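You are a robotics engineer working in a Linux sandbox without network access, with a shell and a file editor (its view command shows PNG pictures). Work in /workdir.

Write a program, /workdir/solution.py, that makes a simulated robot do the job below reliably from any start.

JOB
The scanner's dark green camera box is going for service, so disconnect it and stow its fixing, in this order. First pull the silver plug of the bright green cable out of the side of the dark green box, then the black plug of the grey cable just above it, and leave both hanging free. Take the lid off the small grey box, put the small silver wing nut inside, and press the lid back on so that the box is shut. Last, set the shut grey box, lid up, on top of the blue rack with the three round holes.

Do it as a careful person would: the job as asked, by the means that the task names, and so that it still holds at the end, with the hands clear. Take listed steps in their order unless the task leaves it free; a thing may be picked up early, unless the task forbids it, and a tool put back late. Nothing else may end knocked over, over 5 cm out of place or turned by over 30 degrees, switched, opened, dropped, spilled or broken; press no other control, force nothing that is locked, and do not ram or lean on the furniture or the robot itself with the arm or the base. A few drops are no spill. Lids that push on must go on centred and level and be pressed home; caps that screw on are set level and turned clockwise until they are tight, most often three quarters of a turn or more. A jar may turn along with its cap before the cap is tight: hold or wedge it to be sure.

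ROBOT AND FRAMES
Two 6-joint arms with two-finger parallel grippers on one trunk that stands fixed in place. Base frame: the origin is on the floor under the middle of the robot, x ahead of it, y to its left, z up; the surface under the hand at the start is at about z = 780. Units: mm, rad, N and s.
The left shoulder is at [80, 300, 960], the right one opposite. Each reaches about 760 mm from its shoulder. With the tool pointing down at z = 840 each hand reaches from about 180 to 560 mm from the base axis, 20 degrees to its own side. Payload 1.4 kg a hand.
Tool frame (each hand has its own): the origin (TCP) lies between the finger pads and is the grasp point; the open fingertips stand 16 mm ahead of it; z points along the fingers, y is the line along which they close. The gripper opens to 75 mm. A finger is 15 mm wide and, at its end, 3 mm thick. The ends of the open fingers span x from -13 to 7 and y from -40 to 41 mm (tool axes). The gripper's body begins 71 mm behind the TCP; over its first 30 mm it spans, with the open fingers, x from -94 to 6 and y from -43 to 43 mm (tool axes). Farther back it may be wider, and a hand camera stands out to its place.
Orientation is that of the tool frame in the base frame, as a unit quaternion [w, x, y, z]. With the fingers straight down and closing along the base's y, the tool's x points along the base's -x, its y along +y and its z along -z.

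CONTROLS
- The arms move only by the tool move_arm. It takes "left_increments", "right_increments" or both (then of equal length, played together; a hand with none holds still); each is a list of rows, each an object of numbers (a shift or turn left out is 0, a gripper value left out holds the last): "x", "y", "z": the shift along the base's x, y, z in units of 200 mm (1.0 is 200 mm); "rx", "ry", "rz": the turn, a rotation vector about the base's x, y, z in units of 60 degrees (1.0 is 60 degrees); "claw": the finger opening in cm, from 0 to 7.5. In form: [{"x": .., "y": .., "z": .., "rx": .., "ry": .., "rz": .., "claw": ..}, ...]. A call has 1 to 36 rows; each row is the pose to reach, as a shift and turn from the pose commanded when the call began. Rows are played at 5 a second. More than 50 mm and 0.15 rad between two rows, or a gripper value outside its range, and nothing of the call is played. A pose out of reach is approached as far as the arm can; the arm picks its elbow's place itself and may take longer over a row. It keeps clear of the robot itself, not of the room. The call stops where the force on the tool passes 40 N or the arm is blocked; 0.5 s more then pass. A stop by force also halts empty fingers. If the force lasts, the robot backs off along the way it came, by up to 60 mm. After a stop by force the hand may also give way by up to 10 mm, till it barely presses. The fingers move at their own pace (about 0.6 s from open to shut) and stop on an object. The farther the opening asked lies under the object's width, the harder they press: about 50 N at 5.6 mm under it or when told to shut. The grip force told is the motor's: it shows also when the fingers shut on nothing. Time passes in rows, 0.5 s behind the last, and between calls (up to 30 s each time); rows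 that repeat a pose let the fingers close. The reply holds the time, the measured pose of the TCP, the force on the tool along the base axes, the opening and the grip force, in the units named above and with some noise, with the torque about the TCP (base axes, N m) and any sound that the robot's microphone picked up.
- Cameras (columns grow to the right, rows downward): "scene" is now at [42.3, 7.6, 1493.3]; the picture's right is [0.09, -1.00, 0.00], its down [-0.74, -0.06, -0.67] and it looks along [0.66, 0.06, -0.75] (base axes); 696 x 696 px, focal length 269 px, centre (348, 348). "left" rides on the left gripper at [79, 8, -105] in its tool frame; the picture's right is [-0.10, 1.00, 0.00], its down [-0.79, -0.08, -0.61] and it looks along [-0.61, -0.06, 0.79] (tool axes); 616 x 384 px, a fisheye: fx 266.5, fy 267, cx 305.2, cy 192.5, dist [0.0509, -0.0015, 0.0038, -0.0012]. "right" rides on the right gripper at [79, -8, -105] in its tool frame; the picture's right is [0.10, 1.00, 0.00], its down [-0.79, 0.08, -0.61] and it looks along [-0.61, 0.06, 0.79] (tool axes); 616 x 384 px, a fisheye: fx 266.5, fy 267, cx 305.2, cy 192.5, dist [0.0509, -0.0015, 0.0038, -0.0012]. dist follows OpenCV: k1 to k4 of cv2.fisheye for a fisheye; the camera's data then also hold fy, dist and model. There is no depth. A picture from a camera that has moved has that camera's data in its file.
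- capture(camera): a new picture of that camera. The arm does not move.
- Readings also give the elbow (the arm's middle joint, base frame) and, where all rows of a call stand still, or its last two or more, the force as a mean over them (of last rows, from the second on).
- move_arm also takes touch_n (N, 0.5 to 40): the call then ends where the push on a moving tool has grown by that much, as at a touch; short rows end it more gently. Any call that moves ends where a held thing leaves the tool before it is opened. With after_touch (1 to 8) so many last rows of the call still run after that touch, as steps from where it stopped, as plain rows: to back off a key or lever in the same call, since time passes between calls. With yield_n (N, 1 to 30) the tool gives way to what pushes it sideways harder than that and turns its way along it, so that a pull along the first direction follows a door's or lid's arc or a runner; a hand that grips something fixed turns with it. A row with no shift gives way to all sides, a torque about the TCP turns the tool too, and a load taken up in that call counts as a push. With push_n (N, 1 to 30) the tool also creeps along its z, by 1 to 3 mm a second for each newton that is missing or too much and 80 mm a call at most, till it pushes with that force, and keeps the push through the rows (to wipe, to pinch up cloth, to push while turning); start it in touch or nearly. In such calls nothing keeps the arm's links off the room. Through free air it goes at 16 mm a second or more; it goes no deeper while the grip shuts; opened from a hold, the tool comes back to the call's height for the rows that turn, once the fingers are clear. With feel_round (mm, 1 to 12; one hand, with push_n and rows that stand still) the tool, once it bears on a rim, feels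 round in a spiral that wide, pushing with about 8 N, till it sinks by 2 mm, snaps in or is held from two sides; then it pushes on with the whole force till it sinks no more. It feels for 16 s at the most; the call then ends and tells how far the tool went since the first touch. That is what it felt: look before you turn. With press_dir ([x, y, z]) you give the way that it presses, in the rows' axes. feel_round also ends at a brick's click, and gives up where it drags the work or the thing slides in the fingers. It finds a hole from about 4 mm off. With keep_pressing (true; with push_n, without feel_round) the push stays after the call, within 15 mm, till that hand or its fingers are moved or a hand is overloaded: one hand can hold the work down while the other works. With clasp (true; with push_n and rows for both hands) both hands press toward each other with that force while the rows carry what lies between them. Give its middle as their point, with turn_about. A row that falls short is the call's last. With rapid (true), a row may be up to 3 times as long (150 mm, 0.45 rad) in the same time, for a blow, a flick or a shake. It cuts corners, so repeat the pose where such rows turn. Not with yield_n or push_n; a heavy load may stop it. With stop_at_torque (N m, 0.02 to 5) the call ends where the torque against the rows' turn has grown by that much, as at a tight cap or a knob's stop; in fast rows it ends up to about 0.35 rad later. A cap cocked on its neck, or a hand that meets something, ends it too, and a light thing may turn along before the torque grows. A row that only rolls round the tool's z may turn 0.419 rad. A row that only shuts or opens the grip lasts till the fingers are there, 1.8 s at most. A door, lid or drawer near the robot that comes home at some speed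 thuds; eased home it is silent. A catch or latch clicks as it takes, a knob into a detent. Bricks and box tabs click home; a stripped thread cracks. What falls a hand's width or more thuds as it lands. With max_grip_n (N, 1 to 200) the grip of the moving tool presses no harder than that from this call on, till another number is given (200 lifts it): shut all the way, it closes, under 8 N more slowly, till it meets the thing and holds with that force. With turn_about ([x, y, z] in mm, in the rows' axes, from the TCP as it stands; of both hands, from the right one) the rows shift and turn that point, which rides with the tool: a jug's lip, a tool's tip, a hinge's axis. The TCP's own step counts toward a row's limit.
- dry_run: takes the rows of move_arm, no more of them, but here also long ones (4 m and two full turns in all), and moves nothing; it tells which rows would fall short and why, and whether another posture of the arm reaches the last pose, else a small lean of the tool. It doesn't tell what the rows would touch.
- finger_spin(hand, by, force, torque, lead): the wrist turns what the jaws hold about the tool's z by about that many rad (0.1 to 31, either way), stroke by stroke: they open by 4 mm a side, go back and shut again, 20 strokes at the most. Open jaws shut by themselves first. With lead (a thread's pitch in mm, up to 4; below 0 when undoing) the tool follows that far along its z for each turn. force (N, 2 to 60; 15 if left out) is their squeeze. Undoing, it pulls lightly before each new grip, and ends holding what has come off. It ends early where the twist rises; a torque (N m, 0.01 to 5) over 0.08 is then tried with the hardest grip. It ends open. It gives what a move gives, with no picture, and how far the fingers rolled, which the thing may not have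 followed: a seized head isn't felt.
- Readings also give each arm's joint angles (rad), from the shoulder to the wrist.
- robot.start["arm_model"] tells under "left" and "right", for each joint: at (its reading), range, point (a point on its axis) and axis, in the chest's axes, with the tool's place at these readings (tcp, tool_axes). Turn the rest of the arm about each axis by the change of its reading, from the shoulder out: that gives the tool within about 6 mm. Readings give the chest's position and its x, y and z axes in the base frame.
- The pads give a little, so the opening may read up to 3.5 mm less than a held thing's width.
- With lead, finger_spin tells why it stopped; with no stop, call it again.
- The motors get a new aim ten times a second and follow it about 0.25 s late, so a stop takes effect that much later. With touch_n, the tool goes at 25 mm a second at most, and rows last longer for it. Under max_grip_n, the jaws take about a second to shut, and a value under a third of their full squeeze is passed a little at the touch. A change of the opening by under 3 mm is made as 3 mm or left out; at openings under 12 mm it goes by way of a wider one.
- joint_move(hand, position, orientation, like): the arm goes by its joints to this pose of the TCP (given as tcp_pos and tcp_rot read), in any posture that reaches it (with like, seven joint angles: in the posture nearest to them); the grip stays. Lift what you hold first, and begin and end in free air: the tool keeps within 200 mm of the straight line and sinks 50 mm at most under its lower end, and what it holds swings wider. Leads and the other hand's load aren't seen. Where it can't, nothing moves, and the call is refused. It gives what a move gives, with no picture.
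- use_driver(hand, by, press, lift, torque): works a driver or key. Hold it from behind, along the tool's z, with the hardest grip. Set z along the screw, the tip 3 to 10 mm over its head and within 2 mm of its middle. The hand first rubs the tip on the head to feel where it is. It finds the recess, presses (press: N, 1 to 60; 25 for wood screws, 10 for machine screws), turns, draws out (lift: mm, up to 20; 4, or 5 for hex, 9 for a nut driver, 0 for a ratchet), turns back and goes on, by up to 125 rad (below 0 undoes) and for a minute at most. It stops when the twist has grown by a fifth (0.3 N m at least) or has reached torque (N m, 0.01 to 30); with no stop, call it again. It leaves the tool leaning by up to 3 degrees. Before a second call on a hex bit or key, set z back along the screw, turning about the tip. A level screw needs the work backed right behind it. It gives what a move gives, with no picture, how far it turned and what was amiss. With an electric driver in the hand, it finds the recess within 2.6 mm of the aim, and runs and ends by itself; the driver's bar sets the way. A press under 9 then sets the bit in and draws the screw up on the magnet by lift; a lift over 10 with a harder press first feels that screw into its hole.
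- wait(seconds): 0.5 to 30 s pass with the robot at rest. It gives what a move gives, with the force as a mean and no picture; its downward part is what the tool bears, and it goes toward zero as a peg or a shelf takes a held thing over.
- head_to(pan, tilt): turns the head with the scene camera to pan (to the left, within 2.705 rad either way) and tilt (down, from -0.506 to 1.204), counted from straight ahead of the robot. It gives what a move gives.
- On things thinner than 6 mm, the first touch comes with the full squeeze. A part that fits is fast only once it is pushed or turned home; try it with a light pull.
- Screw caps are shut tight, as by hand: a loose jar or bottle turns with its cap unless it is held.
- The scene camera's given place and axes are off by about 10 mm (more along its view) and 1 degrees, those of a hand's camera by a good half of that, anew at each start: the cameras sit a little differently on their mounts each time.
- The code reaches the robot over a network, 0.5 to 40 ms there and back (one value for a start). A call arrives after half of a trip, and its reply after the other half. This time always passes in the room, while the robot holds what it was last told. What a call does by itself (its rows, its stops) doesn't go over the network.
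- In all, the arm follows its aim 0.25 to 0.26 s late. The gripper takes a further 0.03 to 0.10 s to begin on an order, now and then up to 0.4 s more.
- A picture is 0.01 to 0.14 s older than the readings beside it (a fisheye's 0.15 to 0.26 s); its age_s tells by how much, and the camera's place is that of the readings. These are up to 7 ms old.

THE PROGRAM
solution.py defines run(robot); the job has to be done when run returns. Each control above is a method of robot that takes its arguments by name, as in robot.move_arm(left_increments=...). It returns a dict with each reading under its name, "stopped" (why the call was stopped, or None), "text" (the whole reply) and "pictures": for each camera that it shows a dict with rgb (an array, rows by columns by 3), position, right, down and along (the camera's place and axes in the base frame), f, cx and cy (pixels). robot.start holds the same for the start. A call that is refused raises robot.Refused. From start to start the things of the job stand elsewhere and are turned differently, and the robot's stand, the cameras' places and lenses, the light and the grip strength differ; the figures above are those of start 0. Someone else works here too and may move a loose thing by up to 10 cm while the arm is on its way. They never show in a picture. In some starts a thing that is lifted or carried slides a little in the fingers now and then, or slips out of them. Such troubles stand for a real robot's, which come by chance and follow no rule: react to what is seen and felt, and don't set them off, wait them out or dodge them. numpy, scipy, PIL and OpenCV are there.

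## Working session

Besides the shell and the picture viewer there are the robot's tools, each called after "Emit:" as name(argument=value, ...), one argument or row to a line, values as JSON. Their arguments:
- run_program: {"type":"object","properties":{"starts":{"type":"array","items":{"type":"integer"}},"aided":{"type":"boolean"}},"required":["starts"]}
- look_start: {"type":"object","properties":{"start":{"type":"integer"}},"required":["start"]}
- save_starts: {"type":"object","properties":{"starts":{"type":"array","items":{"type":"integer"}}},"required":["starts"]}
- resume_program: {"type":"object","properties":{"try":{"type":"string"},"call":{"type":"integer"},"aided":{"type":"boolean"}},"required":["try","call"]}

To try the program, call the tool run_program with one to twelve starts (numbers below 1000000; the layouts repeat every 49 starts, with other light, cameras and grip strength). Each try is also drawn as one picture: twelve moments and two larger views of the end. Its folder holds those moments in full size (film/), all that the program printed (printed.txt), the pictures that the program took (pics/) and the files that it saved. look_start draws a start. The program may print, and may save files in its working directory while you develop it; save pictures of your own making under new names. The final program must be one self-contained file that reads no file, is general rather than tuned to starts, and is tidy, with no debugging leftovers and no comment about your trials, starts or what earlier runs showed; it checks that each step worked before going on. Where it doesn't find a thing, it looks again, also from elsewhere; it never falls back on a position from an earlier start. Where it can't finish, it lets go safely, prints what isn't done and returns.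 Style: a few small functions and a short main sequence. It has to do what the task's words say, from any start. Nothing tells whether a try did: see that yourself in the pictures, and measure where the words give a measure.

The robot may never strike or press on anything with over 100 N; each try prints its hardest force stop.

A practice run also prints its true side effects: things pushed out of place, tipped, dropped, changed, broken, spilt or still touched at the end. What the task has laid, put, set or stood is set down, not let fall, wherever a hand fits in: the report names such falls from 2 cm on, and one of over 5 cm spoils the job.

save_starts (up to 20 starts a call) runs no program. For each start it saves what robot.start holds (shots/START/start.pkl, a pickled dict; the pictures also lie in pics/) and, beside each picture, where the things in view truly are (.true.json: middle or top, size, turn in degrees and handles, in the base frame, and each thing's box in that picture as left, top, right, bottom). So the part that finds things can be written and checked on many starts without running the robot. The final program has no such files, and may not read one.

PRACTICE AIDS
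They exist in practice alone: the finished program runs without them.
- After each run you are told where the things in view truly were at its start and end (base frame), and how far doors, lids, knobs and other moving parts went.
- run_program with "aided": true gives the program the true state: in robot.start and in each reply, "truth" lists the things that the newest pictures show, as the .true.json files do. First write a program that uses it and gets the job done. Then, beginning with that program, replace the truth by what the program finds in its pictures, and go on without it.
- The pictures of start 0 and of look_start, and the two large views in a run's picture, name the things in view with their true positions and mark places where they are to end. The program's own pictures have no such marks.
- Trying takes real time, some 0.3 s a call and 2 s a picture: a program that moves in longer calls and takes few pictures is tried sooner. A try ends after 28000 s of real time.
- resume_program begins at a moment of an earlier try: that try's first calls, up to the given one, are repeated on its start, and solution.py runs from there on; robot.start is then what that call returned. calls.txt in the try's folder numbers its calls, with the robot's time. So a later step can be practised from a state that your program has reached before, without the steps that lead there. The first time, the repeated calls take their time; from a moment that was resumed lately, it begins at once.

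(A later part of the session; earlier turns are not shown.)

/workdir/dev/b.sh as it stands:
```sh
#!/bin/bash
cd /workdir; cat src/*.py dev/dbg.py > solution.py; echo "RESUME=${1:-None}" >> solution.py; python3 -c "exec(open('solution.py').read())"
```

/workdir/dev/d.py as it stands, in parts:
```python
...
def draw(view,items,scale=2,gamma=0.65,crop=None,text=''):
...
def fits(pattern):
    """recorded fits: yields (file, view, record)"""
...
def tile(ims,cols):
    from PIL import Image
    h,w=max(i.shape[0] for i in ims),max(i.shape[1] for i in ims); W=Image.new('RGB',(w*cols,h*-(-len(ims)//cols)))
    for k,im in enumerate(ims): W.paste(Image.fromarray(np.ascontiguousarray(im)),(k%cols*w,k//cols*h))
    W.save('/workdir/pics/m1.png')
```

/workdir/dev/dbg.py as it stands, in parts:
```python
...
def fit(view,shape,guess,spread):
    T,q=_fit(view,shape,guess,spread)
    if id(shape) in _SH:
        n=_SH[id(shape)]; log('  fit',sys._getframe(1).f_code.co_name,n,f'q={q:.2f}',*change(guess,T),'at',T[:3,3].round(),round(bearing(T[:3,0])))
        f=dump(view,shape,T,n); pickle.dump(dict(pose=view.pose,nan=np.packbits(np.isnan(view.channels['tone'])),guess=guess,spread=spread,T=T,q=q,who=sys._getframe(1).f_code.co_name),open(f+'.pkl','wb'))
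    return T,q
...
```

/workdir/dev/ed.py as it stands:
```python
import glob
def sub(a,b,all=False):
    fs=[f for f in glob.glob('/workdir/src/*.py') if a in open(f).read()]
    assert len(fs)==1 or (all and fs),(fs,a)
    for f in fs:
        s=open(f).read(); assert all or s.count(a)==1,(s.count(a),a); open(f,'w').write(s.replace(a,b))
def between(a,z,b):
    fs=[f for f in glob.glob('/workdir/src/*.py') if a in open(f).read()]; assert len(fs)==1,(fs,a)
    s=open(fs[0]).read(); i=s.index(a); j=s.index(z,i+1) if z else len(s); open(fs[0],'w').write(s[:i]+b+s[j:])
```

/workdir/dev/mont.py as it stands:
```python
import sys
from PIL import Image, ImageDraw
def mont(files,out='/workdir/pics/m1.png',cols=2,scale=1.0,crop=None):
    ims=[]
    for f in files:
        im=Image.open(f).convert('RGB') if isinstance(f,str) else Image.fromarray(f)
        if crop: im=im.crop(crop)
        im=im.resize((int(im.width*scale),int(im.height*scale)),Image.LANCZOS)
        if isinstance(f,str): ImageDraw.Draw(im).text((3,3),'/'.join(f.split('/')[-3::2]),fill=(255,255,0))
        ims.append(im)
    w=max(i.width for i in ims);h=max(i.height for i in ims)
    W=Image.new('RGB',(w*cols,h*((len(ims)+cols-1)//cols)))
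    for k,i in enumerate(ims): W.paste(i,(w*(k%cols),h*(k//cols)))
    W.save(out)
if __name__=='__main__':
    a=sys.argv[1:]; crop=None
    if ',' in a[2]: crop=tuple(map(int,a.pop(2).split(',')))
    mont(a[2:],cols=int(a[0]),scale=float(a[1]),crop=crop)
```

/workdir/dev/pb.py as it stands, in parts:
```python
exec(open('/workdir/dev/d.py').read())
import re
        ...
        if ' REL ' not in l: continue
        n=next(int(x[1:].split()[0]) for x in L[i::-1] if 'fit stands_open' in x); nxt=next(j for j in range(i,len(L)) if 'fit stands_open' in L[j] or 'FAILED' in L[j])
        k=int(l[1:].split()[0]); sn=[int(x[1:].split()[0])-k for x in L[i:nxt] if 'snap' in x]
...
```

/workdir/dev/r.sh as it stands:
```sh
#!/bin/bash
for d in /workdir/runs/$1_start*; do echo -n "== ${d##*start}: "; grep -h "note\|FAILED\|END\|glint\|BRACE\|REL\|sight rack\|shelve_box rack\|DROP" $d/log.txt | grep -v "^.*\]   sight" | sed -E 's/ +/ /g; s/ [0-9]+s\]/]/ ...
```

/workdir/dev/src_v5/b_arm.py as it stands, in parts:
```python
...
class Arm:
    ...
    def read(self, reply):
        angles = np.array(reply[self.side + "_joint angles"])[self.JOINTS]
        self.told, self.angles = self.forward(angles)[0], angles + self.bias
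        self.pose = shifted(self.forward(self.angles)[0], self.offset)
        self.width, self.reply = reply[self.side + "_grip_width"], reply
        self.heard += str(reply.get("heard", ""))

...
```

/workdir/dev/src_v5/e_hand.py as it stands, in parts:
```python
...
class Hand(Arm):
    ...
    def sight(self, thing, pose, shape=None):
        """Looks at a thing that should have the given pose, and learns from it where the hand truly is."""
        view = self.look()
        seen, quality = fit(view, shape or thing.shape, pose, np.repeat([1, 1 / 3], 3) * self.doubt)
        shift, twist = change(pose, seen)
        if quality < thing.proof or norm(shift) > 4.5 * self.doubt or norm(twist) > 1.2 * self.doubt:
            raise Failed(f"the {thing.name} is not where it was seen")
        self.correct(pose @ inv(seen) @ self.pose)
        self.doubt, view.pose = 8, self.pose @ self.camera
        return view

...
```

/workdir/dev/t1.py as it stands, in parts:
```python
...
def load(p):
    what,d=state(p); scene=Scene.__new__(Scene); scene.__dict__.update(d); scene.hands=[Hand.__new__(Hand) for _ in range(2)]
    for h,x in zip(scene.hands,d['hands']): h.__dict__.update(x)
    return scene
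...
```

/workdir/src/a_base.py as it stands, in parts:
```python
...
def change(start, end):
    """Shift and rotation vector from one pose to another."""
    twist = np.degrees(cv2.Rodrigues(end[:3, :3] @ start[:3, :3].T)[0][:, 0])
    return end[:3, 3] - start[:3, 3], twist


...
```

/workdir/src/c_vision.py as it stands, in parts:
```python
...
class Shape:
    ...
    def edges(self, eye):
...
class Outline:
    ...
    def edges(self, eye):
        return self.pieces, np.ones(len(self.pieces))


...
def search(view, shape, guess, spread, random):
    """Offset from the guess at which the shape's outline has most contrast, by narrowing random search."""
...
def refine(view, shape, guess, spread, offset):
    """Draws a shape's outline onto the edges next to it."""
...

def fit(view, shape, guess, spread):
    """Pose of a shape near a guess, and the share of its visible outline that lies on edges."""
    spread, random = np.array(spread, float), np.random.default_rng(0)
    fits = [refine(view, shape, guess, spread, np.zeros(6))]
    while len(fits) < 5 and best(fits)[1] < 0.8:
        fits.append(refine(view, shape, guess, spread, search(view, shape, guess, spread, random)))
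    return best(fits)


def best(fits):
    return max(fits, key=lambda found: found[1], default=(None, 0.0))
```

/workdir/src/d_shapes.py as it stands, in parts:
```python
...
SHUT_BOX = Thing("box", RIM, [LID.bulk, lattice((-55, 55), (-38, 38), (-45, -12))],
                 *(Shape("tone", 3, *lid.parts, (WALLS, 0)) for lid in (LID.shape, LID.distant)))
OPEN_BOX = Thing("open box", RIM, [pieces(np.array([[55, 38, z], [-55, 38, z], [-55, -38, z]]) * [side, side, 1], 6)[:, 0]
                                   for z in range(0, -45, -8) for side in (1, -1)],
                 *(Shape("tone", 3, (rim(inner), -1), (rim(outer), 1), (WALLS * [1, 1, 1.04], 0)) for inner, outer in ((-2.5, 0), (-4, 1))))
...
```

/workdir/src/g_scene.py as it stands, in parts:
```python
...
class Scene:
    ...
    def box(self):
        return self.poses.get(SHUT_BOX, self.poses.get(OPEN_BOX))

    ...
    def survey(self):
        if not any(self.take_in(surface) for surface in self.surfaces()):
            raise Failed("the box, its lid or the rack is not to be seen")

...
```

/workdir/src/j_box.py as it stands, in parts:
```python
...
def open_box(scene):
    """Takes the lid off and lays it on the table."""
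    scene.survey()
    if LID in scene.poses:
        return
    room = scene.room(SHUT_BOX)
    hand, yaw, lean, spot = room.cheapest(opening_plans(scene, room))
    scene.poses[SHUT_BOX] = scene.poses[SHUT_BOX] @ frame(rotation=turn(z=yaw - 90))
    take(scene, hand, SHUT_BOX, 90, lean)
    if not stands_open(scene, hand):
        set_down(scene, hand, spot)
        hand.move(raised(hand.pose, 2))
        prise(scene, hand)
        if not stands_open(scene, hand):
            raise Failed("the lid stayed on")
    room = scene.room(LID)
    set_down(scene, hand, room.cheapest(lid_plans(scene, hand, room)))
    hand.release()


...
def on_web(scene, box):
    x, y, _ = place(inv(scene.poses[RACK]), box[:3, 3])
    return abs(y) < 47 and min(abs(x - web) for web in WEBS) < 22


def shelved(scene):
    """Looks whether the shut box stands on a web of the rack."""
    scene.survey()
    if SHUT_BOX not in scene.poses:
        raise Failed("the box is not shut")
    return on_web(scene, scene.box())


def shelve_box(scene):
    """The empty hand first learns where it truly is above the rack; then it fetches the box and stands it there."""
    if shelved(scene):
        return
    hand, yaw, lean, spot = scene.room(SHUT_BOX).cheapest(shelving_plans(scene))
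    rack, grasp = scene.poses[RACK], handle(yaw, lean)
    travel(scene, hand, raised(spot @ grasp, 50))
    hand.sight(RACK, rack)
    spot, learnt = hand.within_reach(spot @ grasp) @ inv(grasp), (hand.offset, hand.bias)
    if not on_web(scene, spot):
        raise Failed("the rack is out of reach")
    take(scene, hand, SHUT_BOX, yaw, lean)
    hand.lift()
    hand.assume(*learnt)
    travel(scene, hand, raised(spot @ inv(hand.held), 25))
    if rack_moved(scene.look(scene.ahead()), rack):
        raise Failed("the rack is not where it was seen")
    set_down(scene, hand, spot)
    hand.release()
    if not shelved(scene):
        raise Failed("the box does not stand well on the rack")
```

```bash
cd /workdir; python3 - <<'E'
import sys; sys.path.insert(0,'dev')
from ed import *
between('def shelved(scene):','def shelve_box','')
sub('''    if shelved(scene):
        return
    hand, yaw''','''    scene.survey()
    hand, yaw''')
sub('''    if not shelved(scene):
''','''    scene.survey()
    if not on_web(scene, scene.box()):
''')
E
dev/b.sh; rm -rf dev/src_v6; cp -r src dev/src_v6; df -h /workdir | tail -1
```

```text
/dev/vda        252G  6.6G   75G   9% /
```

Emit:
run_program(
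  starts=[52,53,55,56,59,61,63,64,68,73,80,49],
  aided=true,
)

```text
start 52: the program ran to its end; ended at 510 s after 344 calls; force stops 0; side effects: none; picture: runs/060_start52/film.png
truly, at the start (base frame, mm): data plug middle [700.0, 176.0, 1226.0], turned -120.0 degrees; trigger plug middle [709.0, 181.0, 1268.0], turned -120.0 degrees; parts box middle [461.0, -100.0, 802.0], turned -90.0 degrees; wing nut middle [568.0, 76.0, 790.0], turned -82.0 degrees; blue component rack middle [706.0, -293.0, 830.0], turned 90.0 degrees; parts box lid middle [461.0, 350.0, 835.0], turned -90.0 degrees; parts box middle [461.0, 350.0, 802.0], turned -90.0 degrees; parts box lid middle [461.0, -100.0, 835.0], turned -90.0 degrees; spray can button middle [705.0, 565.0, 927.0], slid to -0.0 (shut 0.0, open 4.0); matting spray can middle [705.0, 565.0, 848.0], turned -90.0 degrees; black scanner lead middle [812.0, 397.0, 937.0]; gauge block middle [470.0, 720.0, 794.0], turned -85.0 degrees
truly, at the end (base frame, mm): data plug middle [703.0, 195.0, 1177.0], turned -129.0 degrees; trigger plug middle [709.0, 201.0, 1224.0], turned -127.0 degrees; parts box middle [711.0, -354.0, 848.0], turned -89.0 degrees; wing nut middle [713.0, -366.0, 840.0], turned -89.0 degrees; blue component rack middle [706.0, -293.0, 830.0], turned 90.0 degrees
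truly, parts that move: spray can button slides from 0 (shut) to 4 (open) mm: -0 at the start, -0 to -0 on the way, -0 at the end; camera box data socket slides from 0 (shut) to 0 (open) mm: -0 at the start, -0 to -0 on the way, 0 at the end; camera box trigger socket slides from 0 (shut) to 0 (open) mm: 0 at the start, 0 to 0 on the way, 0 at the end
Could not take the lid off the box: the lid stayed on
The job is done.

start 53: the program ran to its end; ended at 368 s after 260 calls; force stops 0; side effects: none; picture: runs/060_start53/film.png
truly, at the start (base frame, mm): data plug middle [650.0, 276.0, 1226.0], turned -120.0 degrees; trigger plug middle [659.0, 281.0, 1268.0], turned -120.0 degrees; parts box middle [460.0, 32.0, 802.0], turned -90.0 degrees; wing nut middle [447.0, 193.0, 790.0], turned 170.0 degrees; blue component rack middle [667.0, -184.0, 830.0], turned -14.0 degrees; parts box lid middle [460.0, 482.0, 835.0], turned -90.0 degrees; parts box middle [460.0, 482.0, 802.0], turned -90.0 degrees; parts box lid middle [460.0, 32.0, 835.0], turned -90.0 degrees; black scanner lead middle [762.0, 497.0, 937.0]; black link cable middle [707.0, 439.0, 1161.0]; green data cable middle [654.0, 341.0, 1241.0]; camera box data socket middle [679.0, 259.0, 1226.0], slid to -0.0 (shut 0.0, open 0.0)
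truly, at the end (base frame, mm): data plug middle [653.0, 295.0, 1178.0], turned -128.0 degrees; trigger plug middle [657.0, 300.0, 1232.0], turned -124.0 degrees; parts box middle [610.0, -168.0, 848.0], turned -145.0 degrees; blue component rack middle [667.0, -184.0, 830.0], turned -14.0 degrees; parts box lid middle [460.0, 482.0, 835.0], turned -90.0 degrees; gauge block middle [420.0, 820.0, 794.0], turned -85.0 degrees
truly, parts that move: camera box data socket slides from 0 (shut) to 0 (open) mm: -0 at the start, -0 to -0 on the way, 0 at the end; camera box trigger socket slides from 0 (shut) to 0 (open) mm: 0 at the start, 0 to 0 on the way, 0 at the end; spray can button slides from 0 (shut) to 4 (open) mm: -0 at the start, -0 to -0 on the way, -0 at the end
The job is done.

start 55: the program ran to its end; ended at 341 s after 254 calls; force stops 0; side effects: none; picture: runs/060_start55/film.png
truly, at the start (base frame, mm): data plug middle [650.0, 276.0, 1226.0], turned -120.0 degrees; trigger plug middle [659.0, 281.0, 1268.0], turned -120.0 degrees; parts box middle [460.0, 119.0, 802.0], turned -90.0 degrees; wing nut middle [493.0, 251.0, 790.0], turned -93.0 degrees; blue component rack middle [640.0, -4.0, 830.0], turned 78.0 degrees; parts box lid middle [460.0, 119.0, 835.0], turned -90.0 degrees; parts box lid middle [460.0, 569.0, 835.0], turned -90.0 degrees; parts box middle [460.0, 569.0, 802.0], turned -90.0 degrees; black scanner lead middle [762.0, 497.0, 937.0]; black link cable middle [707.0, 439.0, 1161.0]; green data cable middle [654.0, 341.0, 1241.0]; camera box data socket middle [679.0, 259.0, 1226.0], slid to -0.0 (shut 0.0, open 0.0); spray can button middle [655.0, 665.0, 927.0], slid to -0.0 (shut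 0.0, open 4.0); matting spray can middle [655.0, 665.0, 848.0], turned -90.0 degrees
truly, at the end (base frame, mm): data plug middle [653.0, 295.0, 1178.0], turned -128.0 degrees; trigger plug middle [656.0, 299.0, 1232.0], turned -125.0 degrees; parts box middle [662.0, 54.0, 848.0], turned -122.0 degrees; blue component rack middle [640.0, -4.0, 830.0], turned 78.0 degrees; parts box lid middle [460.0, 569.0, 835.0], turned -90.0 degrees; parts box middle [460.0, 569.0, 802.0], turned -90.0 degrees
truly, parts that move: camera box data socket slides from 0 (shut) to 0 (open) mm: -0 at the start, -0 to -0 on the way, 0 at the end; spray can button slides from 0 (shut) to 4 (open) mm: -0 at the start, -0 to -0 on the way, -0 at the end; camera box trigger socket slides from 0 (shut) to 0 (open) mm: 0 at the start, 0 to 0 on the way, 0 at the end; calibrate key slides from 0 (shut) to 3 (open) mm: -0 at the start, -0 to -0 on the way, -0 at the end
The job is done.

start 56: the program ran to its end; ended at 384 s after 274 calls; force stops 0; side effects: none; picture: runs/060_start56/film.png
truly, at the start (base frame, mm): data plug middle [650.0, 176.0, 1226.0], turned -120.0 degrees; trigger plug middle [659.0, 181.0, 1268.0], turned -120.0 degrees; parts box middle [460.0, -22.0, 802.0], turned -90.0 degrees; wing nut middle [461.0, 128.0, 790.0], turned 7.0 degrees; blue component rack middle [700.0, -155.0, 830.0], turned -137.0 degrees; parts box lid middle [460.0, 428.0, 835.0], turned -90.0 degrees; parts box middle [460.0, 428.0, 802.0], turned -90.0 degrees; parts box lid middle [460.0, -22.0, 835.0], turned -90.0 degrees; spray can button middle [655.0, 565.0, 927.0], slid to -0.0 (shut 0.0, open 4.0); matting spray can middle [655.0,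 565.0, 848.0], turned -90.0 degrees; black scanner lead middle [762.0, 397.0, 937.0]; black link cable middle [707.0, 339.0, 1161.0]; gauge block middle [420.0, 720.0, 794.0], turned -85.0 degrees; green data cable middle [654.0, 241.0, 1241.0]
truly, at the end (base frame, mm): data plug middle [653.0, 195.0, 1178.0], turned -128.0 degrees; trigger plug middle [655.0, 197.0, 1233.0], turned -126.0 degrees; parts box middle [651.0, -199.0, 848.0], turned -99.0 degrees; wing nut middle [653.0, -211.0, 840.0], turned -100.0 degrees; blue component rack middle [700.0, -155.0, 830.0], turned -137.0 degrees; gauge block middle [420.0, 720.0, 794.0], turned -85.0 degrees; gauge block middle [420.0, 785.0, 791.0], turned -89.0 degrees; gauge block tray middle [420.0, 785.0, 784.0], turned -90.0 degrees
truly, parts that move: spray can button slides from 0 (shut) to 4 (open) mm: -0 at the start, -0 to -0 on the way, -0 at the end; camera box data socket slides from 0 (shut) to 0 (open) mm: -0 at the start, -0 to -0 on the way, 0 at the end; camera box trigger socket slides from 0 (shut) to 0 (open) mm: 0 at the start, 0 to 0 on the way, 0 at the end
The job is done.

start 59: the program ran to its end; ended at 355 s after 251 calls; force stops 0; side effects: none; picture: runs/060_start59/film.png
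truly, at the start (base frame, mm): data plug middle [600.0, 176.0, 1226.0], turned -120.0 degrees; trigger plug middle [609.0, 181.0, 1268.0], turned -120.0 degrees; parts box middle [327.0, -100.0, 802.0], turned -90.0 degrees; wing nut middle [363.0, 79.0, 790.0], turned -44.0 degrees; blue component rack middle [663.0, -185.0, 830.0], turned -127.0 degrees; parts box lid middle [327.0, 350.0, 835.0], turned -90.0 degrees; parts box middle [327.0, 350.0, 802.0], turned -90.0 degrees; parts box lid middle [327.0, -100.0, 835.0], turned -90.0 degrees; black scanner lead middle [712.0, 397.0, 937.0]; matting spray can middle [605.0, 565.0, 848.0], turned -90.0 degrees; spray can button middle [605.0, 565.0, 927.0], slid to -0.0 (shut 0.0, open 4.0); black link cable middle [657.0, 339.0, 1161.0]; green data cable middle [604.0, 241.0, 1241.0]; camera box data socket middle [629.0, 159.0, 1226.0], slid to -0.0 (shut 0.0, open 0.0); grey trigger cable middle [604.0, 232.0, 1270.0]; dusting brush middle [620.0, 665.0, 788.0], turned -2.0 degrees
truly, at the end (base frame, mm): data plug middle [603.0, 195.0, 1178.0], turned -129.0 degrees; trigger plug middle [605.0, 201.0, 1231.0], turned -126.0 degrees; parts box middle [625.0, -234.0, 848.0], turned -88.0 degrees; blue component rack middle [663.0, -185.0, 830.0], turned -127.0 degrees; gauge block middle [370.0, 720.0, 794.0], turned -85.0 degrees; parts box lid middle [327.0, 350.0, 835.0], turned -90.0 degrees; parts box middle [327.0, 350.0, 802.0], turned -90.0 degrees; gauge block middle [370.0, 785.0, 791.0], turned -89.0 degrees; gauge block tray middle [370.0, 785.0, 784.0], turned -90.0 degrees; sponge middle [460.0, 730.0, 796.0]
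truly, parts that move: spray can button slides from 0 (shut) to 4 (open) mm: -0 at the start, -0 to -0 on the way, -0 at the end; camera box data socket slides from 0 (shut) to 0 (open) mm: -0 at the start, -0 to -0 on the way, 0 at the end; camera box trigger socket slides from 0 (shut) to 0 (open) mm: 0 at the start, 0 to 0 on the way, 0 at the end
The job is done.

start 61: the program ran to its end; ended at 358 s after 258 calls; force stops 0; side effects: none; picture: runs/060_start61/film.png
truly, at the start (base frame, mm): data plug middle [650.0, 226.0, 1226.0], turned -120.0 degrees; trigger plug middle [659.0, 231.0, 1268.0], turned -120.0 degrees; parts box middle [460.0, -164.0, 802.0], turned -90.0 degrees; wing nut middle [504.0, -88.0, 790.0], turned 180.0 degrees; blue component rack middle [777.0, -280.0, 830.0], turned -70.0 degrees; parts box lid middle [460.0, 286.0, 835.0], turned -90.0 degrees; parts box middle [460.0, 286.0, 802.0], turned -90.0 degrees; parts box lid middle [460.0, -164.0, 835.0], turned -90.0 degrees; black scanner lead middle [762.0, 447.0, 937.0]; spray can button middle [655.0, 615.0, 927.0], slid to -0.0 (shut 0.0, open 4.0); matting spray can middle [655.0, 615.0, 848.0], turned -90.0 degrees; black link cable middle [707.0, 389.0, 1161.0]; green data cable middle [654.0, 291.0, 1241.0]; camera box data socket middle [679.0, 209.0, 1226.0], slid to -0.0 (shut 0.0, open 0.0)
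truly, at the end (base frame, mm): data plug middle [653.0, 245.0, 1178.0], turned -128.0 degrees; trigger plug middle [654.0, 247.0, 1232.0], turned -128.0 degrees; parts box middle [746.0, -223.0, 848.0], turned -94.0 degrees; wing nut middle [744.0, -227.0, 840.0], turned 177.0 degrees; blue component rack middle [777.0, -280.0, 830.0], turned -70.0 degrees; gauge block middle [420.0, 770.0, 794.0], turned -85.0 degrees
truly, parts that move: spray can button slides from 0 (shut) to 4 (open) mm: -0 at the start, -0 to -0 on the way, -0 at the end; camera box data socket slides from 0 (shut) to 0 (open) mm: -0 at the start, -0 to -0 on the way, 0 at the end; camera box trigger socket slides from 0 (shut) to 0 (open) mm: 0 at the start, 0 to 0 on the way, 0 at the end
The job is done.

start 63: the program ran to its end; ended at 398 s after 303 calls; force stops 0; side effects: none; picture: runs/060_start63/film.png
truly, at the start (base frame, mm): data plug middle [650.0, 226.0, 1226.0], turned -120.0 degrees; trigger plug middle [659.0, 231.0, 1268.0], turned -120.0 degrees; parts box middle [499.0, -50.0, 802.0], turned -90.0 degrees; wing nut middle [524.0, 103.0, 790.0], turned -93.0 degrees; blue component rack middle [662.0, -203.0, 830.0], turned 4.0 degrees; parts box lid middle [499.0, 400.0, 835.0], turned -90.0 degrees; parts box middle [499.0, 400.0, 802.0], turned -90.0 degrees; parts box lid middle [499.0, -50.0, 835.0], turned -90.0 degrees; black scanner lead middle [762.0, 447.0, 937.0]; spray can button middle [655.0, 615.0, 927.0], slid to -0.0 (shut 0.0, open 4.0); matting spray can middle [655.0, 615.0, 848.0], turned -90.0 degrees; black link cable middle [707.0, 389.0, 1161.0]; green data cable middle [654.0, 291.0, 1241.0]
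truly, at the end (base frame, mm): data plug middle [653.0, 245.0, 1178.0], turned -128.0 degrees; trigger plug middle [655.0, 249.0, 1231.0], turned -126.0 degrees; parts box middle [603.0, -208.0, 848.0], turned -87.0 degrees; wing nut middle [604.0, -210.0, 840.0], turned -86.0 degrees; blue component rack middle [662.0, -203.0, 830.0], turned 4.0 degrees; gauge block middle [420.0, 770.0, 794.0], turned -85.0 degrees
truly, parts that move: spray can button slides from 0 (shut) to 4 (open) mm: -0 at the start, -0 to -0 on the way, -0 at the end; camera box data socket slides from 0 (shut) to 0 (open) mm: -0 at the start, -0 to -0 on the way, 0 at the end; camera box trigger socket slides from 0 (shut) to 0 (open) mm: 0 at the start, 0 to 0 on the way, 0 at the end
The job is done.

start 64: the program ran to its end; ended at 374 s after 285 calls; force stops 0; side effects: none; picture: runs/060_start64/film.png
truly, at the start (base frame, mm): data plug middle [650.0, 176.0, 1226.0], turned -120.0 degrees; trigger plug middle [659.0, 181.0, 1268.0], turned -120.0 degrees; parts box middle [383.0, -100.0, 802.0], turned -90.0 degrees; wing nut middle [385.0, 89.0, 790.0], turned 133.0 degrees; blue component rack middle [652.0, -109.0, 830.0], turned 144.0 degrees; parts box lid middle [383.0, 350.0, 835.0], turned -90.0 degrees; parts box middle [383.0, 350.0, 802.0], turned -90.0 degrees; parts box lid middle [383.0, -100.0, 835.0], turned -90.0 degrees; matting spray can middle [655.0, 565.0, 848.0], turned -90.0 degrees; spray can button middle [655.0, 565.0, 927.0], slid to -0.0 (shut 0.0, open 4.0); black scanner lead middle [762.0, 397.0, 937.0]; black link cable middle [707.0, 339.0, 1161.0]; gauge block middle [420.0, 720.0, 794.0], turned -85.0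 degrees; green data cable middle [654.0, 241.0, 1241.0]
truly, at the end (base frame, mm): data plug middle [653.0, 195.0, 1178.0], turned -128.0 degrees; trigger plug middle [655.0, 201.0, 1229.0], turned -128.0 degrees; parts box middle [608.0, -65.0, 848.0], turned -76.0 degrees; blue component rack middle [652.0, -109.0, 830.0], turned 144.0 degrees; parts box lid middle [383.0, 350.0, 835.0], turned -90.0 degrees; gauge block middle [420.0, 720.0, 794.0], turned -85.0 degrees; parts box middle [383.0, 350.0, 802.0], turned -90.0 degrees; gauge block middle [420.0, 785.0, 791.0], turned -89.0 degrees; gauge block tray middle [420.0, 785.0, 784.0], turned -90.0 degrees
truly, parts that move: spray can button slides from 0 (shut) to 4 (open) mm: -0 at the start, -0 to -0 on the way, -0 at the end; camera box data socket slides from 0 (shut) to 0 (open) mm: -0 at the start, -0 to -0 on the way, 0 at the end; camera box trigger socket slides from 0 (shut) to 0 (open) mm: 0 at the start, 0 to 0 on the way, 0 at the end
Could not put the wing nut in the box: the wing nut is not where it was seen
The job is done.

start 68: the program ran to its end; ended at 338 s after 258 calls; force stops 0; side effects: none; picture: runs/060_start68/film.png
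truly, at the start (base frame, mm): data plug middle [650.0, 176.0, 1226.0], turned -120.0 degrees; trigger plug middle [659.0, 181.0, 1268.0], turned -120.0 degrees; parts box middle [408.0, -100.0, 802.0], turned -90.0 degrees; wing nut middle [498.0, 12.0, 790.0], turned 23.0 degrees; blue component rack middle [741.0, -227.0, 830.0], turned -12.0 degrees; parts box lid middle [408.0, 350.0, 835.0], turned -90.0 degrees; parts box middle [408.0, 350.0, 802.0], turned -90.0 degrees; parts box lid middle [408.0, -100.0, 835.0], turned -90.0 degrees; spray can button middle [655.0, 565.0, 927.0], slid to -0.0 (shut 0.0, open 4.0); matting spray can middle [655.0, 565.0, 848.0], turned -90.0 degrees; black scanner lead middle [762.0, 397.0, 937.0]; black link cable middle [707.0, 339.0, 1161.0]; gauge block middle [420.0, 720.0, 794.0], turned -85.0 degrees; green data cable middle [654.0, 241.0, 1241.0]
truly, at the end (base frame, mm): data plug middle [653.0, 195.0, 1178.0], turned -128.0 degrees; trigger plug middle [656.0, 202.0, 1232.0], turned -126.0 degrees; parts box middle [681.0, -212.0, 848.0], turned -52.0 degrees; wing nut middle [676.0, -218.0, 840.0], turned 31.0 degrees; blue component rack middle [741.0, -227.0, 830.0], turned -12.0 degrees; gauge block middle [420.0, 720.0, 794.0], turned -85.0 degrees; gauge block middle [420.0, 785.0, 791.0], turned -89.0 degrees
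truly, parts that move: spray can button slides from 0 (shut) to 4 (open) mm: -0 at the start, -0 to -0 on the way, -0 at the end; camera box data socket slides from 0 (shut) to 0 (open) mm: -0 at the start, -0 to -0 on the way, 0 at the end; camera box trigger socket slides from 0 (shut) to 0 (open) mm: 0 at the start, 0 to 0 on the way, 0 at the end
The job is done.

start 73: the program ran to its end; ended at 387 s after 264 calls; force stops 0; side effects: none; picture: runs/060_start73/film.png
truly, at the start (base frame, mm): data plug middle [650.0, 226.0, 1226.0], turned -120.0 degrees; trigger plug middle [659.0, 231.0, 1268.0], turned -120.0 degrees; parts box middle [460.0, 37.0, 802.0], turned -90.0 degrees; wing nut middle [427.0, 215.0, 790.0], turned -81.0 degrees; blue component rack middle [642.0, -211.0, 830.0], turned -72.0 degrees; parts box lid middle [460.0, 487.0, 835.0], turned -90.0 degrees; parts box middle [460.0, 487.0, 802.0], turned -90.0 degrees; parts box lid middle [460.0, 37.0, 835.0], turned -90.0 degrees; black scanner lead middle [762.0, 447.0, 937.0]; spray can button middle [655.0, 615.0, 927.0], slid to -0.0 (shut 0.0, open 4.0); matting spray can middle [655.0, 615.0, 848.0], turned -90.0 degrees; black link cable middle [707.0, 389.0, 1161.0]; green data cable middle [654.0, 291.0, 1241.0]
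truly, at the end (base frame, mm): data plug middle [653.0, 245.0, 1178.0], turned -129.0 degrees; trigger plug middle [655.0, 249.0, 1231.0], turned -127.0 degrees; parts box middle [628.0, -153.0, 848.0], turned -160.0 degrees; blue component rack middle [642.0, -211.0, 830.0], turned -72.0 degrees; parts box lid middle [460.0, 487.0, 835.0], turned -90.0 degrees; gauge block middle [420.0, 770.0, 794.0], turned -85.0 degrees; parts box middle [460.0, 487.0, 802.0], turned -90.0 degrees
truly, parts that move: spray can button slides from 0 (shut) to 4 (open) mm: -0 at the start, -0 to -0 on the way, -0 at the end; camera box data socket slides from 0 (shut) to 0 (open) mm: -0 at the start, -0 to -0 on the way, 0 at the end; camera box trigger socket slides from 0 (shut) to 0 (open) mm: 0 at the start, 0 to 0 on the way, 0 at the end; calibrate key slides from 0 (shut) to 3 (open) mm: -0 at the start, -0 to -0 on the way, -0 at the end
The job is done.

start 80: the program ran to its end; ended at 339 s after 260 calls; force stops 0; side effects: none; picture: runs/060_start80/film.png
truly, at the start (base frame, mm): data plug middle [700.0, 226.0, 1226.0], turned -120.0 degrees; trigger plug middle [709.0, 231.0, 1268.0], turned -120.0 degrees; parts box middle [510.0, 21.0, 802.0], turned -90.0 degrees; wing nut middle [599.0, 234.0, 790.0], turned -140.0 degrees; blue component rack middle [639.0, -178.0, 830.0], turned 172.0 degrees; parts box lid middle [510.0, 471.0, 835.0], turned -90.0 degrees; parts box middle [510.0, 471.0, 802.0], turned -90.0 degrees; parts box lid middle [510.0, 21.0, 835.0], turned -90.0 degrees; black scanner lead middle [812.0, 447.0, 937.0]; matting spray can middle [705.0, 615.0, 848.0], turned -90.0 degrees; spray can button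 middle [705.0, 615.0, 927.0], slid to -0.0 (shut 0.0, open 4.0)
truly, at the end (base frame, mm): data plug middle [702.0, 245.0, 1178.0], turned -129.0 degrees; trigger plug middle [705.0, 253.0, 1224.0], turned -134.0 degrees; parts box middle [582.0, -166.0, 848.0], turned -129.0 degrees; blue component rack middle [639.0, -178.0, 830.0], turned 171.0 degrees
truly, parts that move: spray can button slides from 0 (shut) to 4 (open) mm: -0 at the start, -0 to -0 on the way, -0 at the end; camera box data socket slides from 0 (shut) to 0 (open) mm: -0 at the start, -0 to -0 on the way, 0 at the end; camera box trigger socket slides from 0 (shut) to 0 (open) mm: 0 at the start, 0 to 0 on the way, 0 at the end
The job is done.

start 49: the program ran to its end; ended at 340 s after 251 calls; force stops 0; side effects: none; picture: runs/060_start49/film.png
truly, at the start (base frame, mm): data plug middle [650.0, 276.0, 1226.0], turned -120.0 degrees; trigger plug middle [659.0, 281.0, 1268.0], turned -120.0 degrees; parts box middle [460.0, -152.0, 802.0], turned -90.0 degrees; wing nut middle [542.0, -19.0, 790.0], turned 50.0 degrees; blue component rack middle [733.0, -178.0, 830.0], turned 160.0 degrees; parts box lid middle [460.0, 298.0, 835.0], turned -90.0 degrees; parts box middle [460.0, 298.0, 802.0], turned -90.0 degrees; parts box lid middle [460.0, -152.0, 835.0], turned -90.0 degrees; black scanner lead middle [762.0, 497.0, 937.0]; black link cable middle [707.0, 439.0, 1161.0]; green data cable middle [654.0, 341.0, 1241.0]; camera box data socket middle [679.0, 259.0, 1226.0], slid to -0.0 (shut 0.0, open 0.0)
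truly, at the end (base frame, mm): data plug middle [653.0, 295.0, 1178.0], turned -128.0 degrees; trigger plug middle [656.0, 301.0, 1232.0], turned -124.0 degrees; parts box middle [683.0, -156.0, 848.0], turned -60.0 degrees; blue component rack middle [733.0, -178.0, 830.0], turned 160.0 degrees
truly, parts that move: camera box data socket slides from 0 (shut) to 0 (open) mm: -0 at the start, -0 to -0 on the way, 0 at the end; camera box trigger socket slides from 0 (shut) to 0 (open) mm: 0 at the start, 0 to 0 on the way, 0 at the end
The job is done.
```

```bash
cd /workdir; dev/r.sh 060
```

```text
== 49: pop pop pop B6 g0.12  g0.61  [ 0 -1 1] snap rack 0.69 [-5 -5 1 ] [251] END cpu 39 
== 52: pop pop B12 [102] F 'the lid stayed on' pop B1 g0.16  g0.85  [1 1 1] snap rack 0.79 [9 6 0] [344] END cpu 113 
== 53: pop pop pop B7 g0.18  g0.80  [ 0 -1 0] snap rack 0.81 [-18 35 -8] [260] END cpu 56 
== 55: pop pop pop B6 g0.18  g0.86  [ 0 1 0] snap rack 0.73 [0 5 1] [254] END cpu 38 
== 56: pop pop pop B6 g0.13  g0.68  [ 1 0 1] [0 -1 0] snap rack 0.70 [-8 -2 3] [274] END cpu 59 
== 59: pop pop pop B1 g0.12  g0.68  [ 1 -1 0] snap rack 0.69 [-2 2 0] [251] END cpu 60 
== 61: pop pop pop B6 g0.08  g0.67  [0 0 1] snap rack 0.65 [6 3 1] [258] END cpu 58 
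== 63: pop pop pop B6 g0.21  g0.72  [1 2 1] [1 1 1] [0 1 1] snap rack 0.82 [ 4 -5 -4] [303] END cpu 40 
== 64: pop pop pop B7 g0.07  [122] F 'the wing nut is not where it was seen' g0.08  g0.63  [ 1 0 0] snap rack 0.69 [ 0 6 -1] [285] END cpu 39 
== 68: pop pop pop B4 g0.06  g0.62  [2 0 0] snap rack 0.74 [-6 -2 0] [258] END cpu 35 
== 73: pop pop pop B1 g0.19  g0.72  [0 0 1] snap rack 0.73 [ 8 0 4] [264] END cpu 81 
== 80: pop pop pop B5 g0.17  g0.74  [1 1 0] snap rack 0.76 [-10 -16 7] [260] END cpu 35 
```

```bash
cd /workdir; cat > dev/mg.py <<'E'
exec(open('/workdir/dev/d.py').read())
import collections,re
np.set_printoptions(precision=2,legacy='1.25',suppress=True)
C=collections.defaultdict(list)
for pat in sys.argv[1:]:
  for f in glob.glob(f'/workdir/runs/{pat}_*/d/*.pkl'):
    r=pickle.load(open(f,'rb')); n=re.sub(r'.*_\d+','',f[:-4])
    if r['who'] in('locate','<genexpr>','shelve_box'): continue
    if n=='nut': C[n,r['spread']].append((r['q'],norm(r['T'][:3,3]-r['guess']),0,f[14:-4])); continue
    s,t=change(r['guess'],r['T']); C[r['who'],n,int(r['spread'][0])].append((r['q'],norm(s),norm(t),f[14:-4]))
for k,X in sorted(C.items(),key=str):
    A=np.array([x[:3] for x in X]); print(*k,len(X),'q',np.sort(A[:,0])[:4],'med',np.median(A[:,0]).round(2),'shift',np.sort(A[:,1])[-3:].round(),'twist',np.sort(A[:,2])[-3:].round(1))
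print(np.sort([x[0] for x in C['stands_open','openbox',10] if .42<x[0]<.8]))
E
python3 dev/mg.py 054 056 059 060; grep -h BRACE runs/060_start52/log.txt | cut -c1-260
```

```text
look_past_lid lid 3 177 q [0.62 0.63 0.64 0.64] med 0.81 shift [ 5.  8. 10.] twist [3.1 3.3 3.5]
nut 20 59 q [0.01 0.02 0.5  0.55] med 0.83 shift [ 9. 11. 12.] twist [0. 0. 0.]
nut 40 60 q [0.16 0.3  0.36 0.45] med 0.72 shift [12. 14. 47.] twist [0. 0. 0.]
sight box 12 45 q [0.72 0.72 0.73 0.74] med 0.79 shift [25. 30. 32.] twist [5.5 5.5 5.5]
sight box 16 42 q [0.51 0.52 0.53 0.61] med 0.79 shift [47. 49. 59.] twist [ 8.  10.  14.4]
sight box 8 125 q [0.65 0.66 0.68 0.71] med 0.8 shift [16. 22. 22.] twist [3.1 3.2 3.7]
sight lid 12 2 q [0.75 0.92] med 0.83 shift [13. 16.] twist [1.8 3.2]
sight lid 8 80 q [0.78 0.85 0.85 0.86] med 0.92 shift [13. 13. 14.] twist [1.7 1.8 3.9]
sight openbox 12 30 q [0.74 0.76 0.76 0.79] med 0.84 shift [27. 30. 46.] twist [4.1 4.6 5. ]
sight openbox 8 78 q [0.72 0.79 0.82 0.82] med 0.88 shift [ 9. 12. 14.] twist [3.3 4.4 4.6]
sight rack 12 10 q [0.62 0.68 0.69 0.7 ] med 0.71 shift [25. 26. 41.] twist [3.4 3.4 4. ]
sight rack 8 30 q [0.47 0.56 0.59 0.61] med 0.71 shift [11. 12. 13.] twist [2.  2.4 3.1]
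stands_open openbox 10 177 q [0.27 0.3  0.31 0.32] med 0.72 shift [25. 26. 27.] twist [3.  3.  3.6]
unplug scanner 12 83 q [0.6  0.6  0.63 0.64] med 0.73 shift [41. 41. 43.] twist [6.2 8.4 8.4]
unplug scanner 5 83 q [0.58 0.59 0.59 0.59] med 0.66 shift [11. 13. 13.] twist [3.4 3.5 4. ]
[0.42 0.42 0.43 0.43 0.43 0.43 0.43 0.43 0.43 0.44 0.44 0.44 0.44 0.44 0.45 0.45 0.45 0.45 0.45 0.45 0.45 0.46 0.46 0.46 0.46 0.46 0.46 0.46 0.46 0.46 0.47 0.47 0.47 0.47 0.47 0.47 0.47 0.47 0.48
 0.48 0.48 0.48 0.48 0.49 0.49 0.49 0.49 0.49 0.5  0.5  0.5  0.5  0.51 0.51 0.52 0.52 0.52 0.54 0.6  0.6  0.63 0.63 0.67 0.7  0.72 0.72 0.73 0.74 0.75 0.75 0.78 0.78]
[99 144s] BRACE 12 18,-1,-1,-14,2, 20,-1,-2,-16,2, 22,-0,-2,-18,2, 22,-1,-2,-18,2, 23,-1,-3,-19,2, 24,-0,-2,-19,2, 25,-1,-3,-20,3, 26,-2,-4,-21,3, 26,-1,-4,-22,3, 26,-2,-6,-22,4, 27,-2,-5,-23,3, 28,-2,-6,-24,4,
[158 229s] BRACE 1 3,-3,-1,-2,2,
```

```bash
cd /workdir; cat > dev/t4.py <<'E'
exec(open('/workdir/dev/d.py').read())
A=[];B=[]
for pat in ('054','056','059','060'):
  for f in glob.glob(f'/workdir/runs/{pat}_*/d/*box.pkl'):
    r=pickle.load(open(f,'rb'))
    if r['who']=='stands_open' and .53<r['q']<.725: A.append((r['q'],f[14:-4],OPEN_BOX.shape))
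    if r['who']=='sight' and r['spread'][0]==16 and r['q']<.62: B.append((r['q'],f[14:-4],SHUT_BOX.distant))
ims=[]
for q,f,sh in sorted(A)+sorted(B):
    _,v,r=next(fits(f)); ims.append(draw(v,[(sh,r['T'])],1,crop=(300,240),text=f'{f[:12]} {f.split("/")[-1][:3]} q{q:.2f}'))
tile(ims,4)
E
rm -f pics/m1.png; python3 dev/t4.py
```

```text
(no output)
```

View /workdir/pics/m1.png

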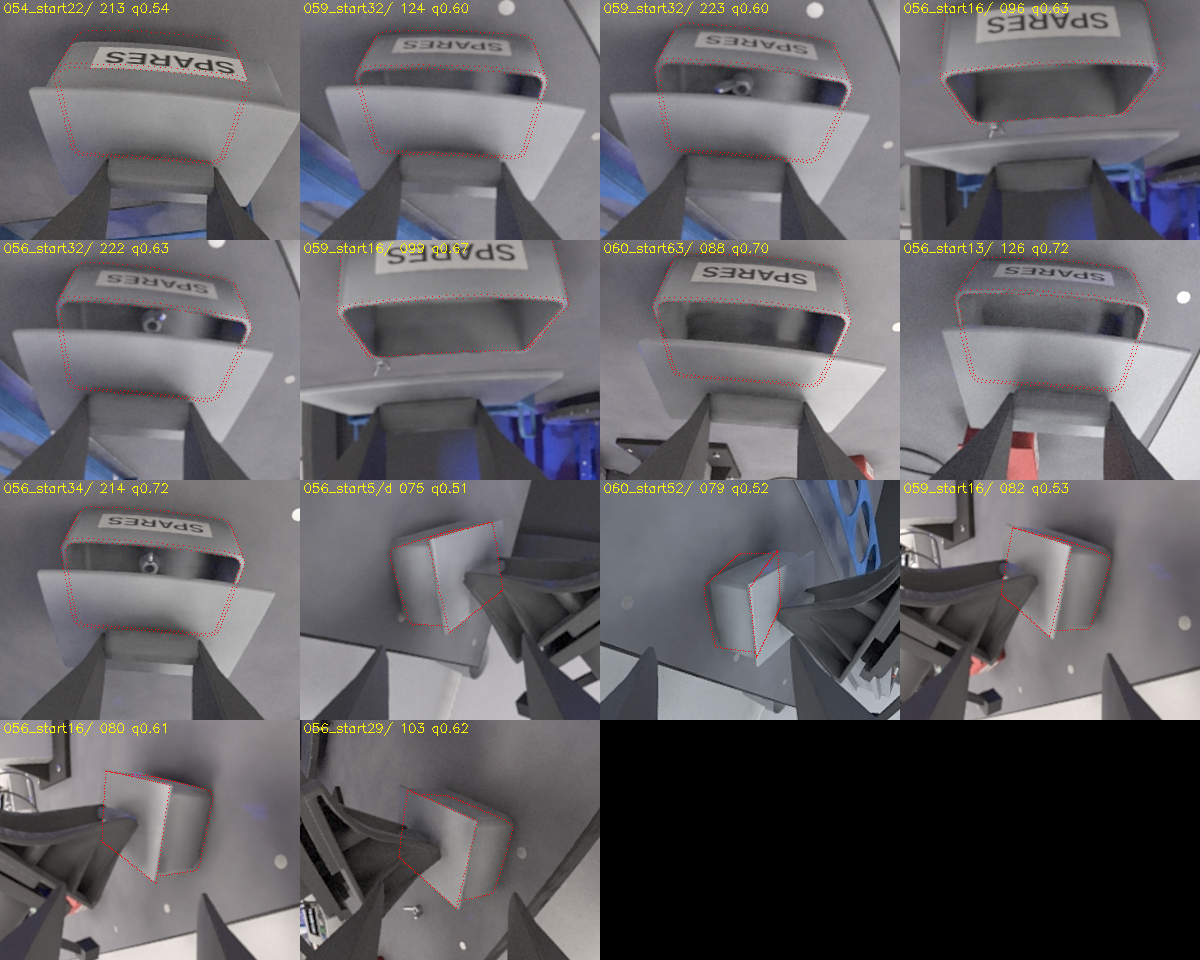

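```bash
cd /workdir; cat > dev/t5.py <<'E'
exec(open('/workdir/dev/d.py').read())
from multiprocessing import Pool
F=[f[14:-4] for pat in ('053','054','056','059','060') for f in sorted(glob.glob(f'/workdir/runs/{pat}_*/d/*box.pkl')) if (r:=pickle.load(open(f,'rb')))['who']=='sight' and r['spread'][0]==16]
def job(f):
    _,v,r=next(fits(f)); o=[(r['T'],r['q'])]+[fit(v,SHUT_BOX.distant,r['guess'],s) for s in((16,)*3+(3.5,)*3,(16,)*3+(2.5,)*3,(20,)*3+(3,)*3)]
    return f,[(q,norm(change(r['guess'],T)[1]),norm(change(r['T'],T)[0])) for T,q in o]
R=Pool(2).map(job,F); A=np.array([r[1] for r in R]); print(len(A),A[...,0].mean(0).round(3),A[...,0].min(0).round(2))
for f,o in R:
    if min(x[0] for x in o)<.62 or max(x[2] for x in o)>4: print(f[:12],*[f'{q:.2f}/{t:.0f}°/{d:.0f}' for q,t,d in o])
E
OMP_NUM_THREADS=1 OPENBLAS_NUM_THREADS=1 python3 dev/t5.py
```

```text
52 [0.8 0.8 0.8 0.8] [0.5 0.5 0.4 0.5]
053_start5/d 0.52/8°/0 0.77/1°/13 0.76/1°/13 0.78/1°/13
056_start16/ 0.61/6°/0 0.61/6°/0 0.61/6°/0 0.62/6°/0
056_start2/d 0.73/7°/0 0.74/7°/0 0.73/7°/0 0.66/3°/5
056_start29/ 0.62/7°/0 0.63/7°/0 0.64/7°/0 0.62/7°/0
056_start5/d 0.51/8°/0 0.53/8°/1 0.53/8°/0 0.53/8°/0
059_start16/ 0.53/10°/0 0.58/5°/14 0.69/3°/14 0.61/5°/14
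059_start2/d 0.75/7°/0 0.74/7°/0 0.61/4°/5 0.62/4°/4
060_start52/ 0.52/14°/0 0.51/3°/77 0.40/4°/20 0.83/7°/43
060_start55/ 0.79/5°/0 0.61/3°/5 0.68/3°/3 0.64/3°/4
```

```bash
cd /workdir; cat > dev/t6.py <<'E'
exec(open('/workdir/dev/t5.py').read().split('def job')[0])
def job(f):
    _,v,r=next(fits(f))
    if r['q']>.76: return
    sp=np.array(r['spread'],float); o=[]
    for k in (1,.5):
        rnd=np.random.default_rng(0); Q=[refine(v,SHUT_BOX.distant,r['guess'],sp,search(v,SHUT_BOX.distant,r['guess'],sp*np.repeat([1,k],3),rnd))[1] for _ in range(14)]
        o.append(' '.join(f'{100*q:.0f}' for q in Q))
    return f[:12]+' '+' | '.join(o)
print(*filter(None,Pool(2).map(job,F)),sep='\n')
E
OMP_NUM_THREADS=1 OPENBLAS_NUM_THREADS=1 python3 dev/t6.py
```

```text
053_start5/d 50 52 47 49 77 77 77 77 47 77 49 49 50 52 | 77 77 77 76 78 52 48 77 77 78 48 46 78 77
054_start24/ 55 62 55 61 62 61 64 55 55 62 54 61 63 63 | 62 64 61 64 62 61 62 61 61 64 63 61 64 61
056_start16/ 61 60 55 60 62 60 61 61 60 61 62 60 69 61 | 61 62 61 55 60 60 60 63 69 61 68 62 62 61
056_start2/d 55 45 48 73 47 54 52 66 48 66 67 47 50 47 | 54 44 43 66 44 74 73 73 65 67 66 53 40 73
056_start28/ 75 75 75 75 75 75 75 75 75 75 75 75 74 75 | 75 75 75 75 75 75 75 75 75 75 75 75 75 75
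056_start29/ 60 60 62 61 60 60 62 62 60 61 60 61 61 61 | 60 62 60 61 62 61 61 62 62 60 61 61 62 60
056_start5/d 51 50 49 50 50 53 49 50 50 49 51 50 50 54 | 52 48 49 78 51 53 78 52 51 52 56 52 54 51
059_start13/ 74 73 74 66 67 56 73 74 74 67 66 74 74 74 | 67 74 74 73 66 74 74 66 73 69 67 75 74 74
059_start16/ 45 51 52 53 56 58 61 58 58 58 58 57 53 58 | 59 57 69 68 57 58 58 58 69 58 58 68 58 58
059_start2/d 48 62 53 75 50 74 61 60 52 75 52 50 47 62 | 62 38 48 61 51 62 63 62 62 74 61 62 62 61
059_start30/ 56 56 72 66 72 72 57 71 71 71 71 73 56 68 | 72 72 72 71 59 73 72 72 73 72 72 72 72 72
060_start52/ 52 36 38 37 44 42 44 79 40 33 81 52 53 52 | 41 39 52 50 40 41 62 80 40 81 80 41 46 40
060_start53/ 62 62 61 75 62 75 61 74 75 74 62 61 75 74 | 74 74 74 75 74 74 75 75 74 74 74 60 74 75
```

```bash
cd /workdir; python3 - <<'E'
import sys; sys.path.insert(0,'dev')
from ed import *
between('def fit(view, shape, guess, spread):','def best(fits)','''def fit(view, shape, guess, spread, searches=4):
    """Pose of a shape near a guess, and the share of its visible outline that lies on edges."""
    spread, random = np.array(spread, float), np.random.default_rng(0)
    fits = [refine(view, shape, guess, spread, np.zeros(6))]
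    for turning in 0.93 ** np.arange(searches):
        if best(fits)[1] < 0.8:
            offset = search(view, shape, guess, spread * np.repeat([1, turning], 3), random)
            fits.append(refine(view, shape, guess, spread, offset))
    return best(fits)


''')
sub('np.repeat([1, 1 / 3], 3) * self.doubt)','np.repeat([1, 1 / 3], 3) * self.doubt, self.doubt)')
E
cat src/*.py > /tmp/s.py; awk 'length>120' /tmp/s.py | wc -l; awk 'length>130' /tmp/s.py | wc -l; wc /tmp/s.py; python3 - <<'E'
import ast,re
s=open('/tmp/s.py').read(); t=ast.parse(s)
for n in ast.walk(t):
    if isinstance(n,(ast.FunctionDef,ast.ClassDef)) and len(re.findall(r'\b'+n.name+r'\b',s))<2: print('unused',n.name)
    if isinstance(n,ast.FunctionDef):
        names=[x.id for x in ast.walk(n) if isinstance(x,ast.Name) and isinstance(x.ctx,ast.Load)]
        for a in [a.arg for a in n.args.args]+[x.id for x in ast.walk(n) if isinstance(x,ast.Name) and isinstance(x.ctx,ast.Store)]:
            if a not in names and a not in('self','_'): print('unused var',n.name,a)
        if n.end_lineno-n.lineno>20: print('long',n.name,n.end_lineno-n.lineno+1)
E
```

```text
32
9
 1233  7044 58345 /tmp/s.py
long unplug 28
unused run
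unused var edges eye
```

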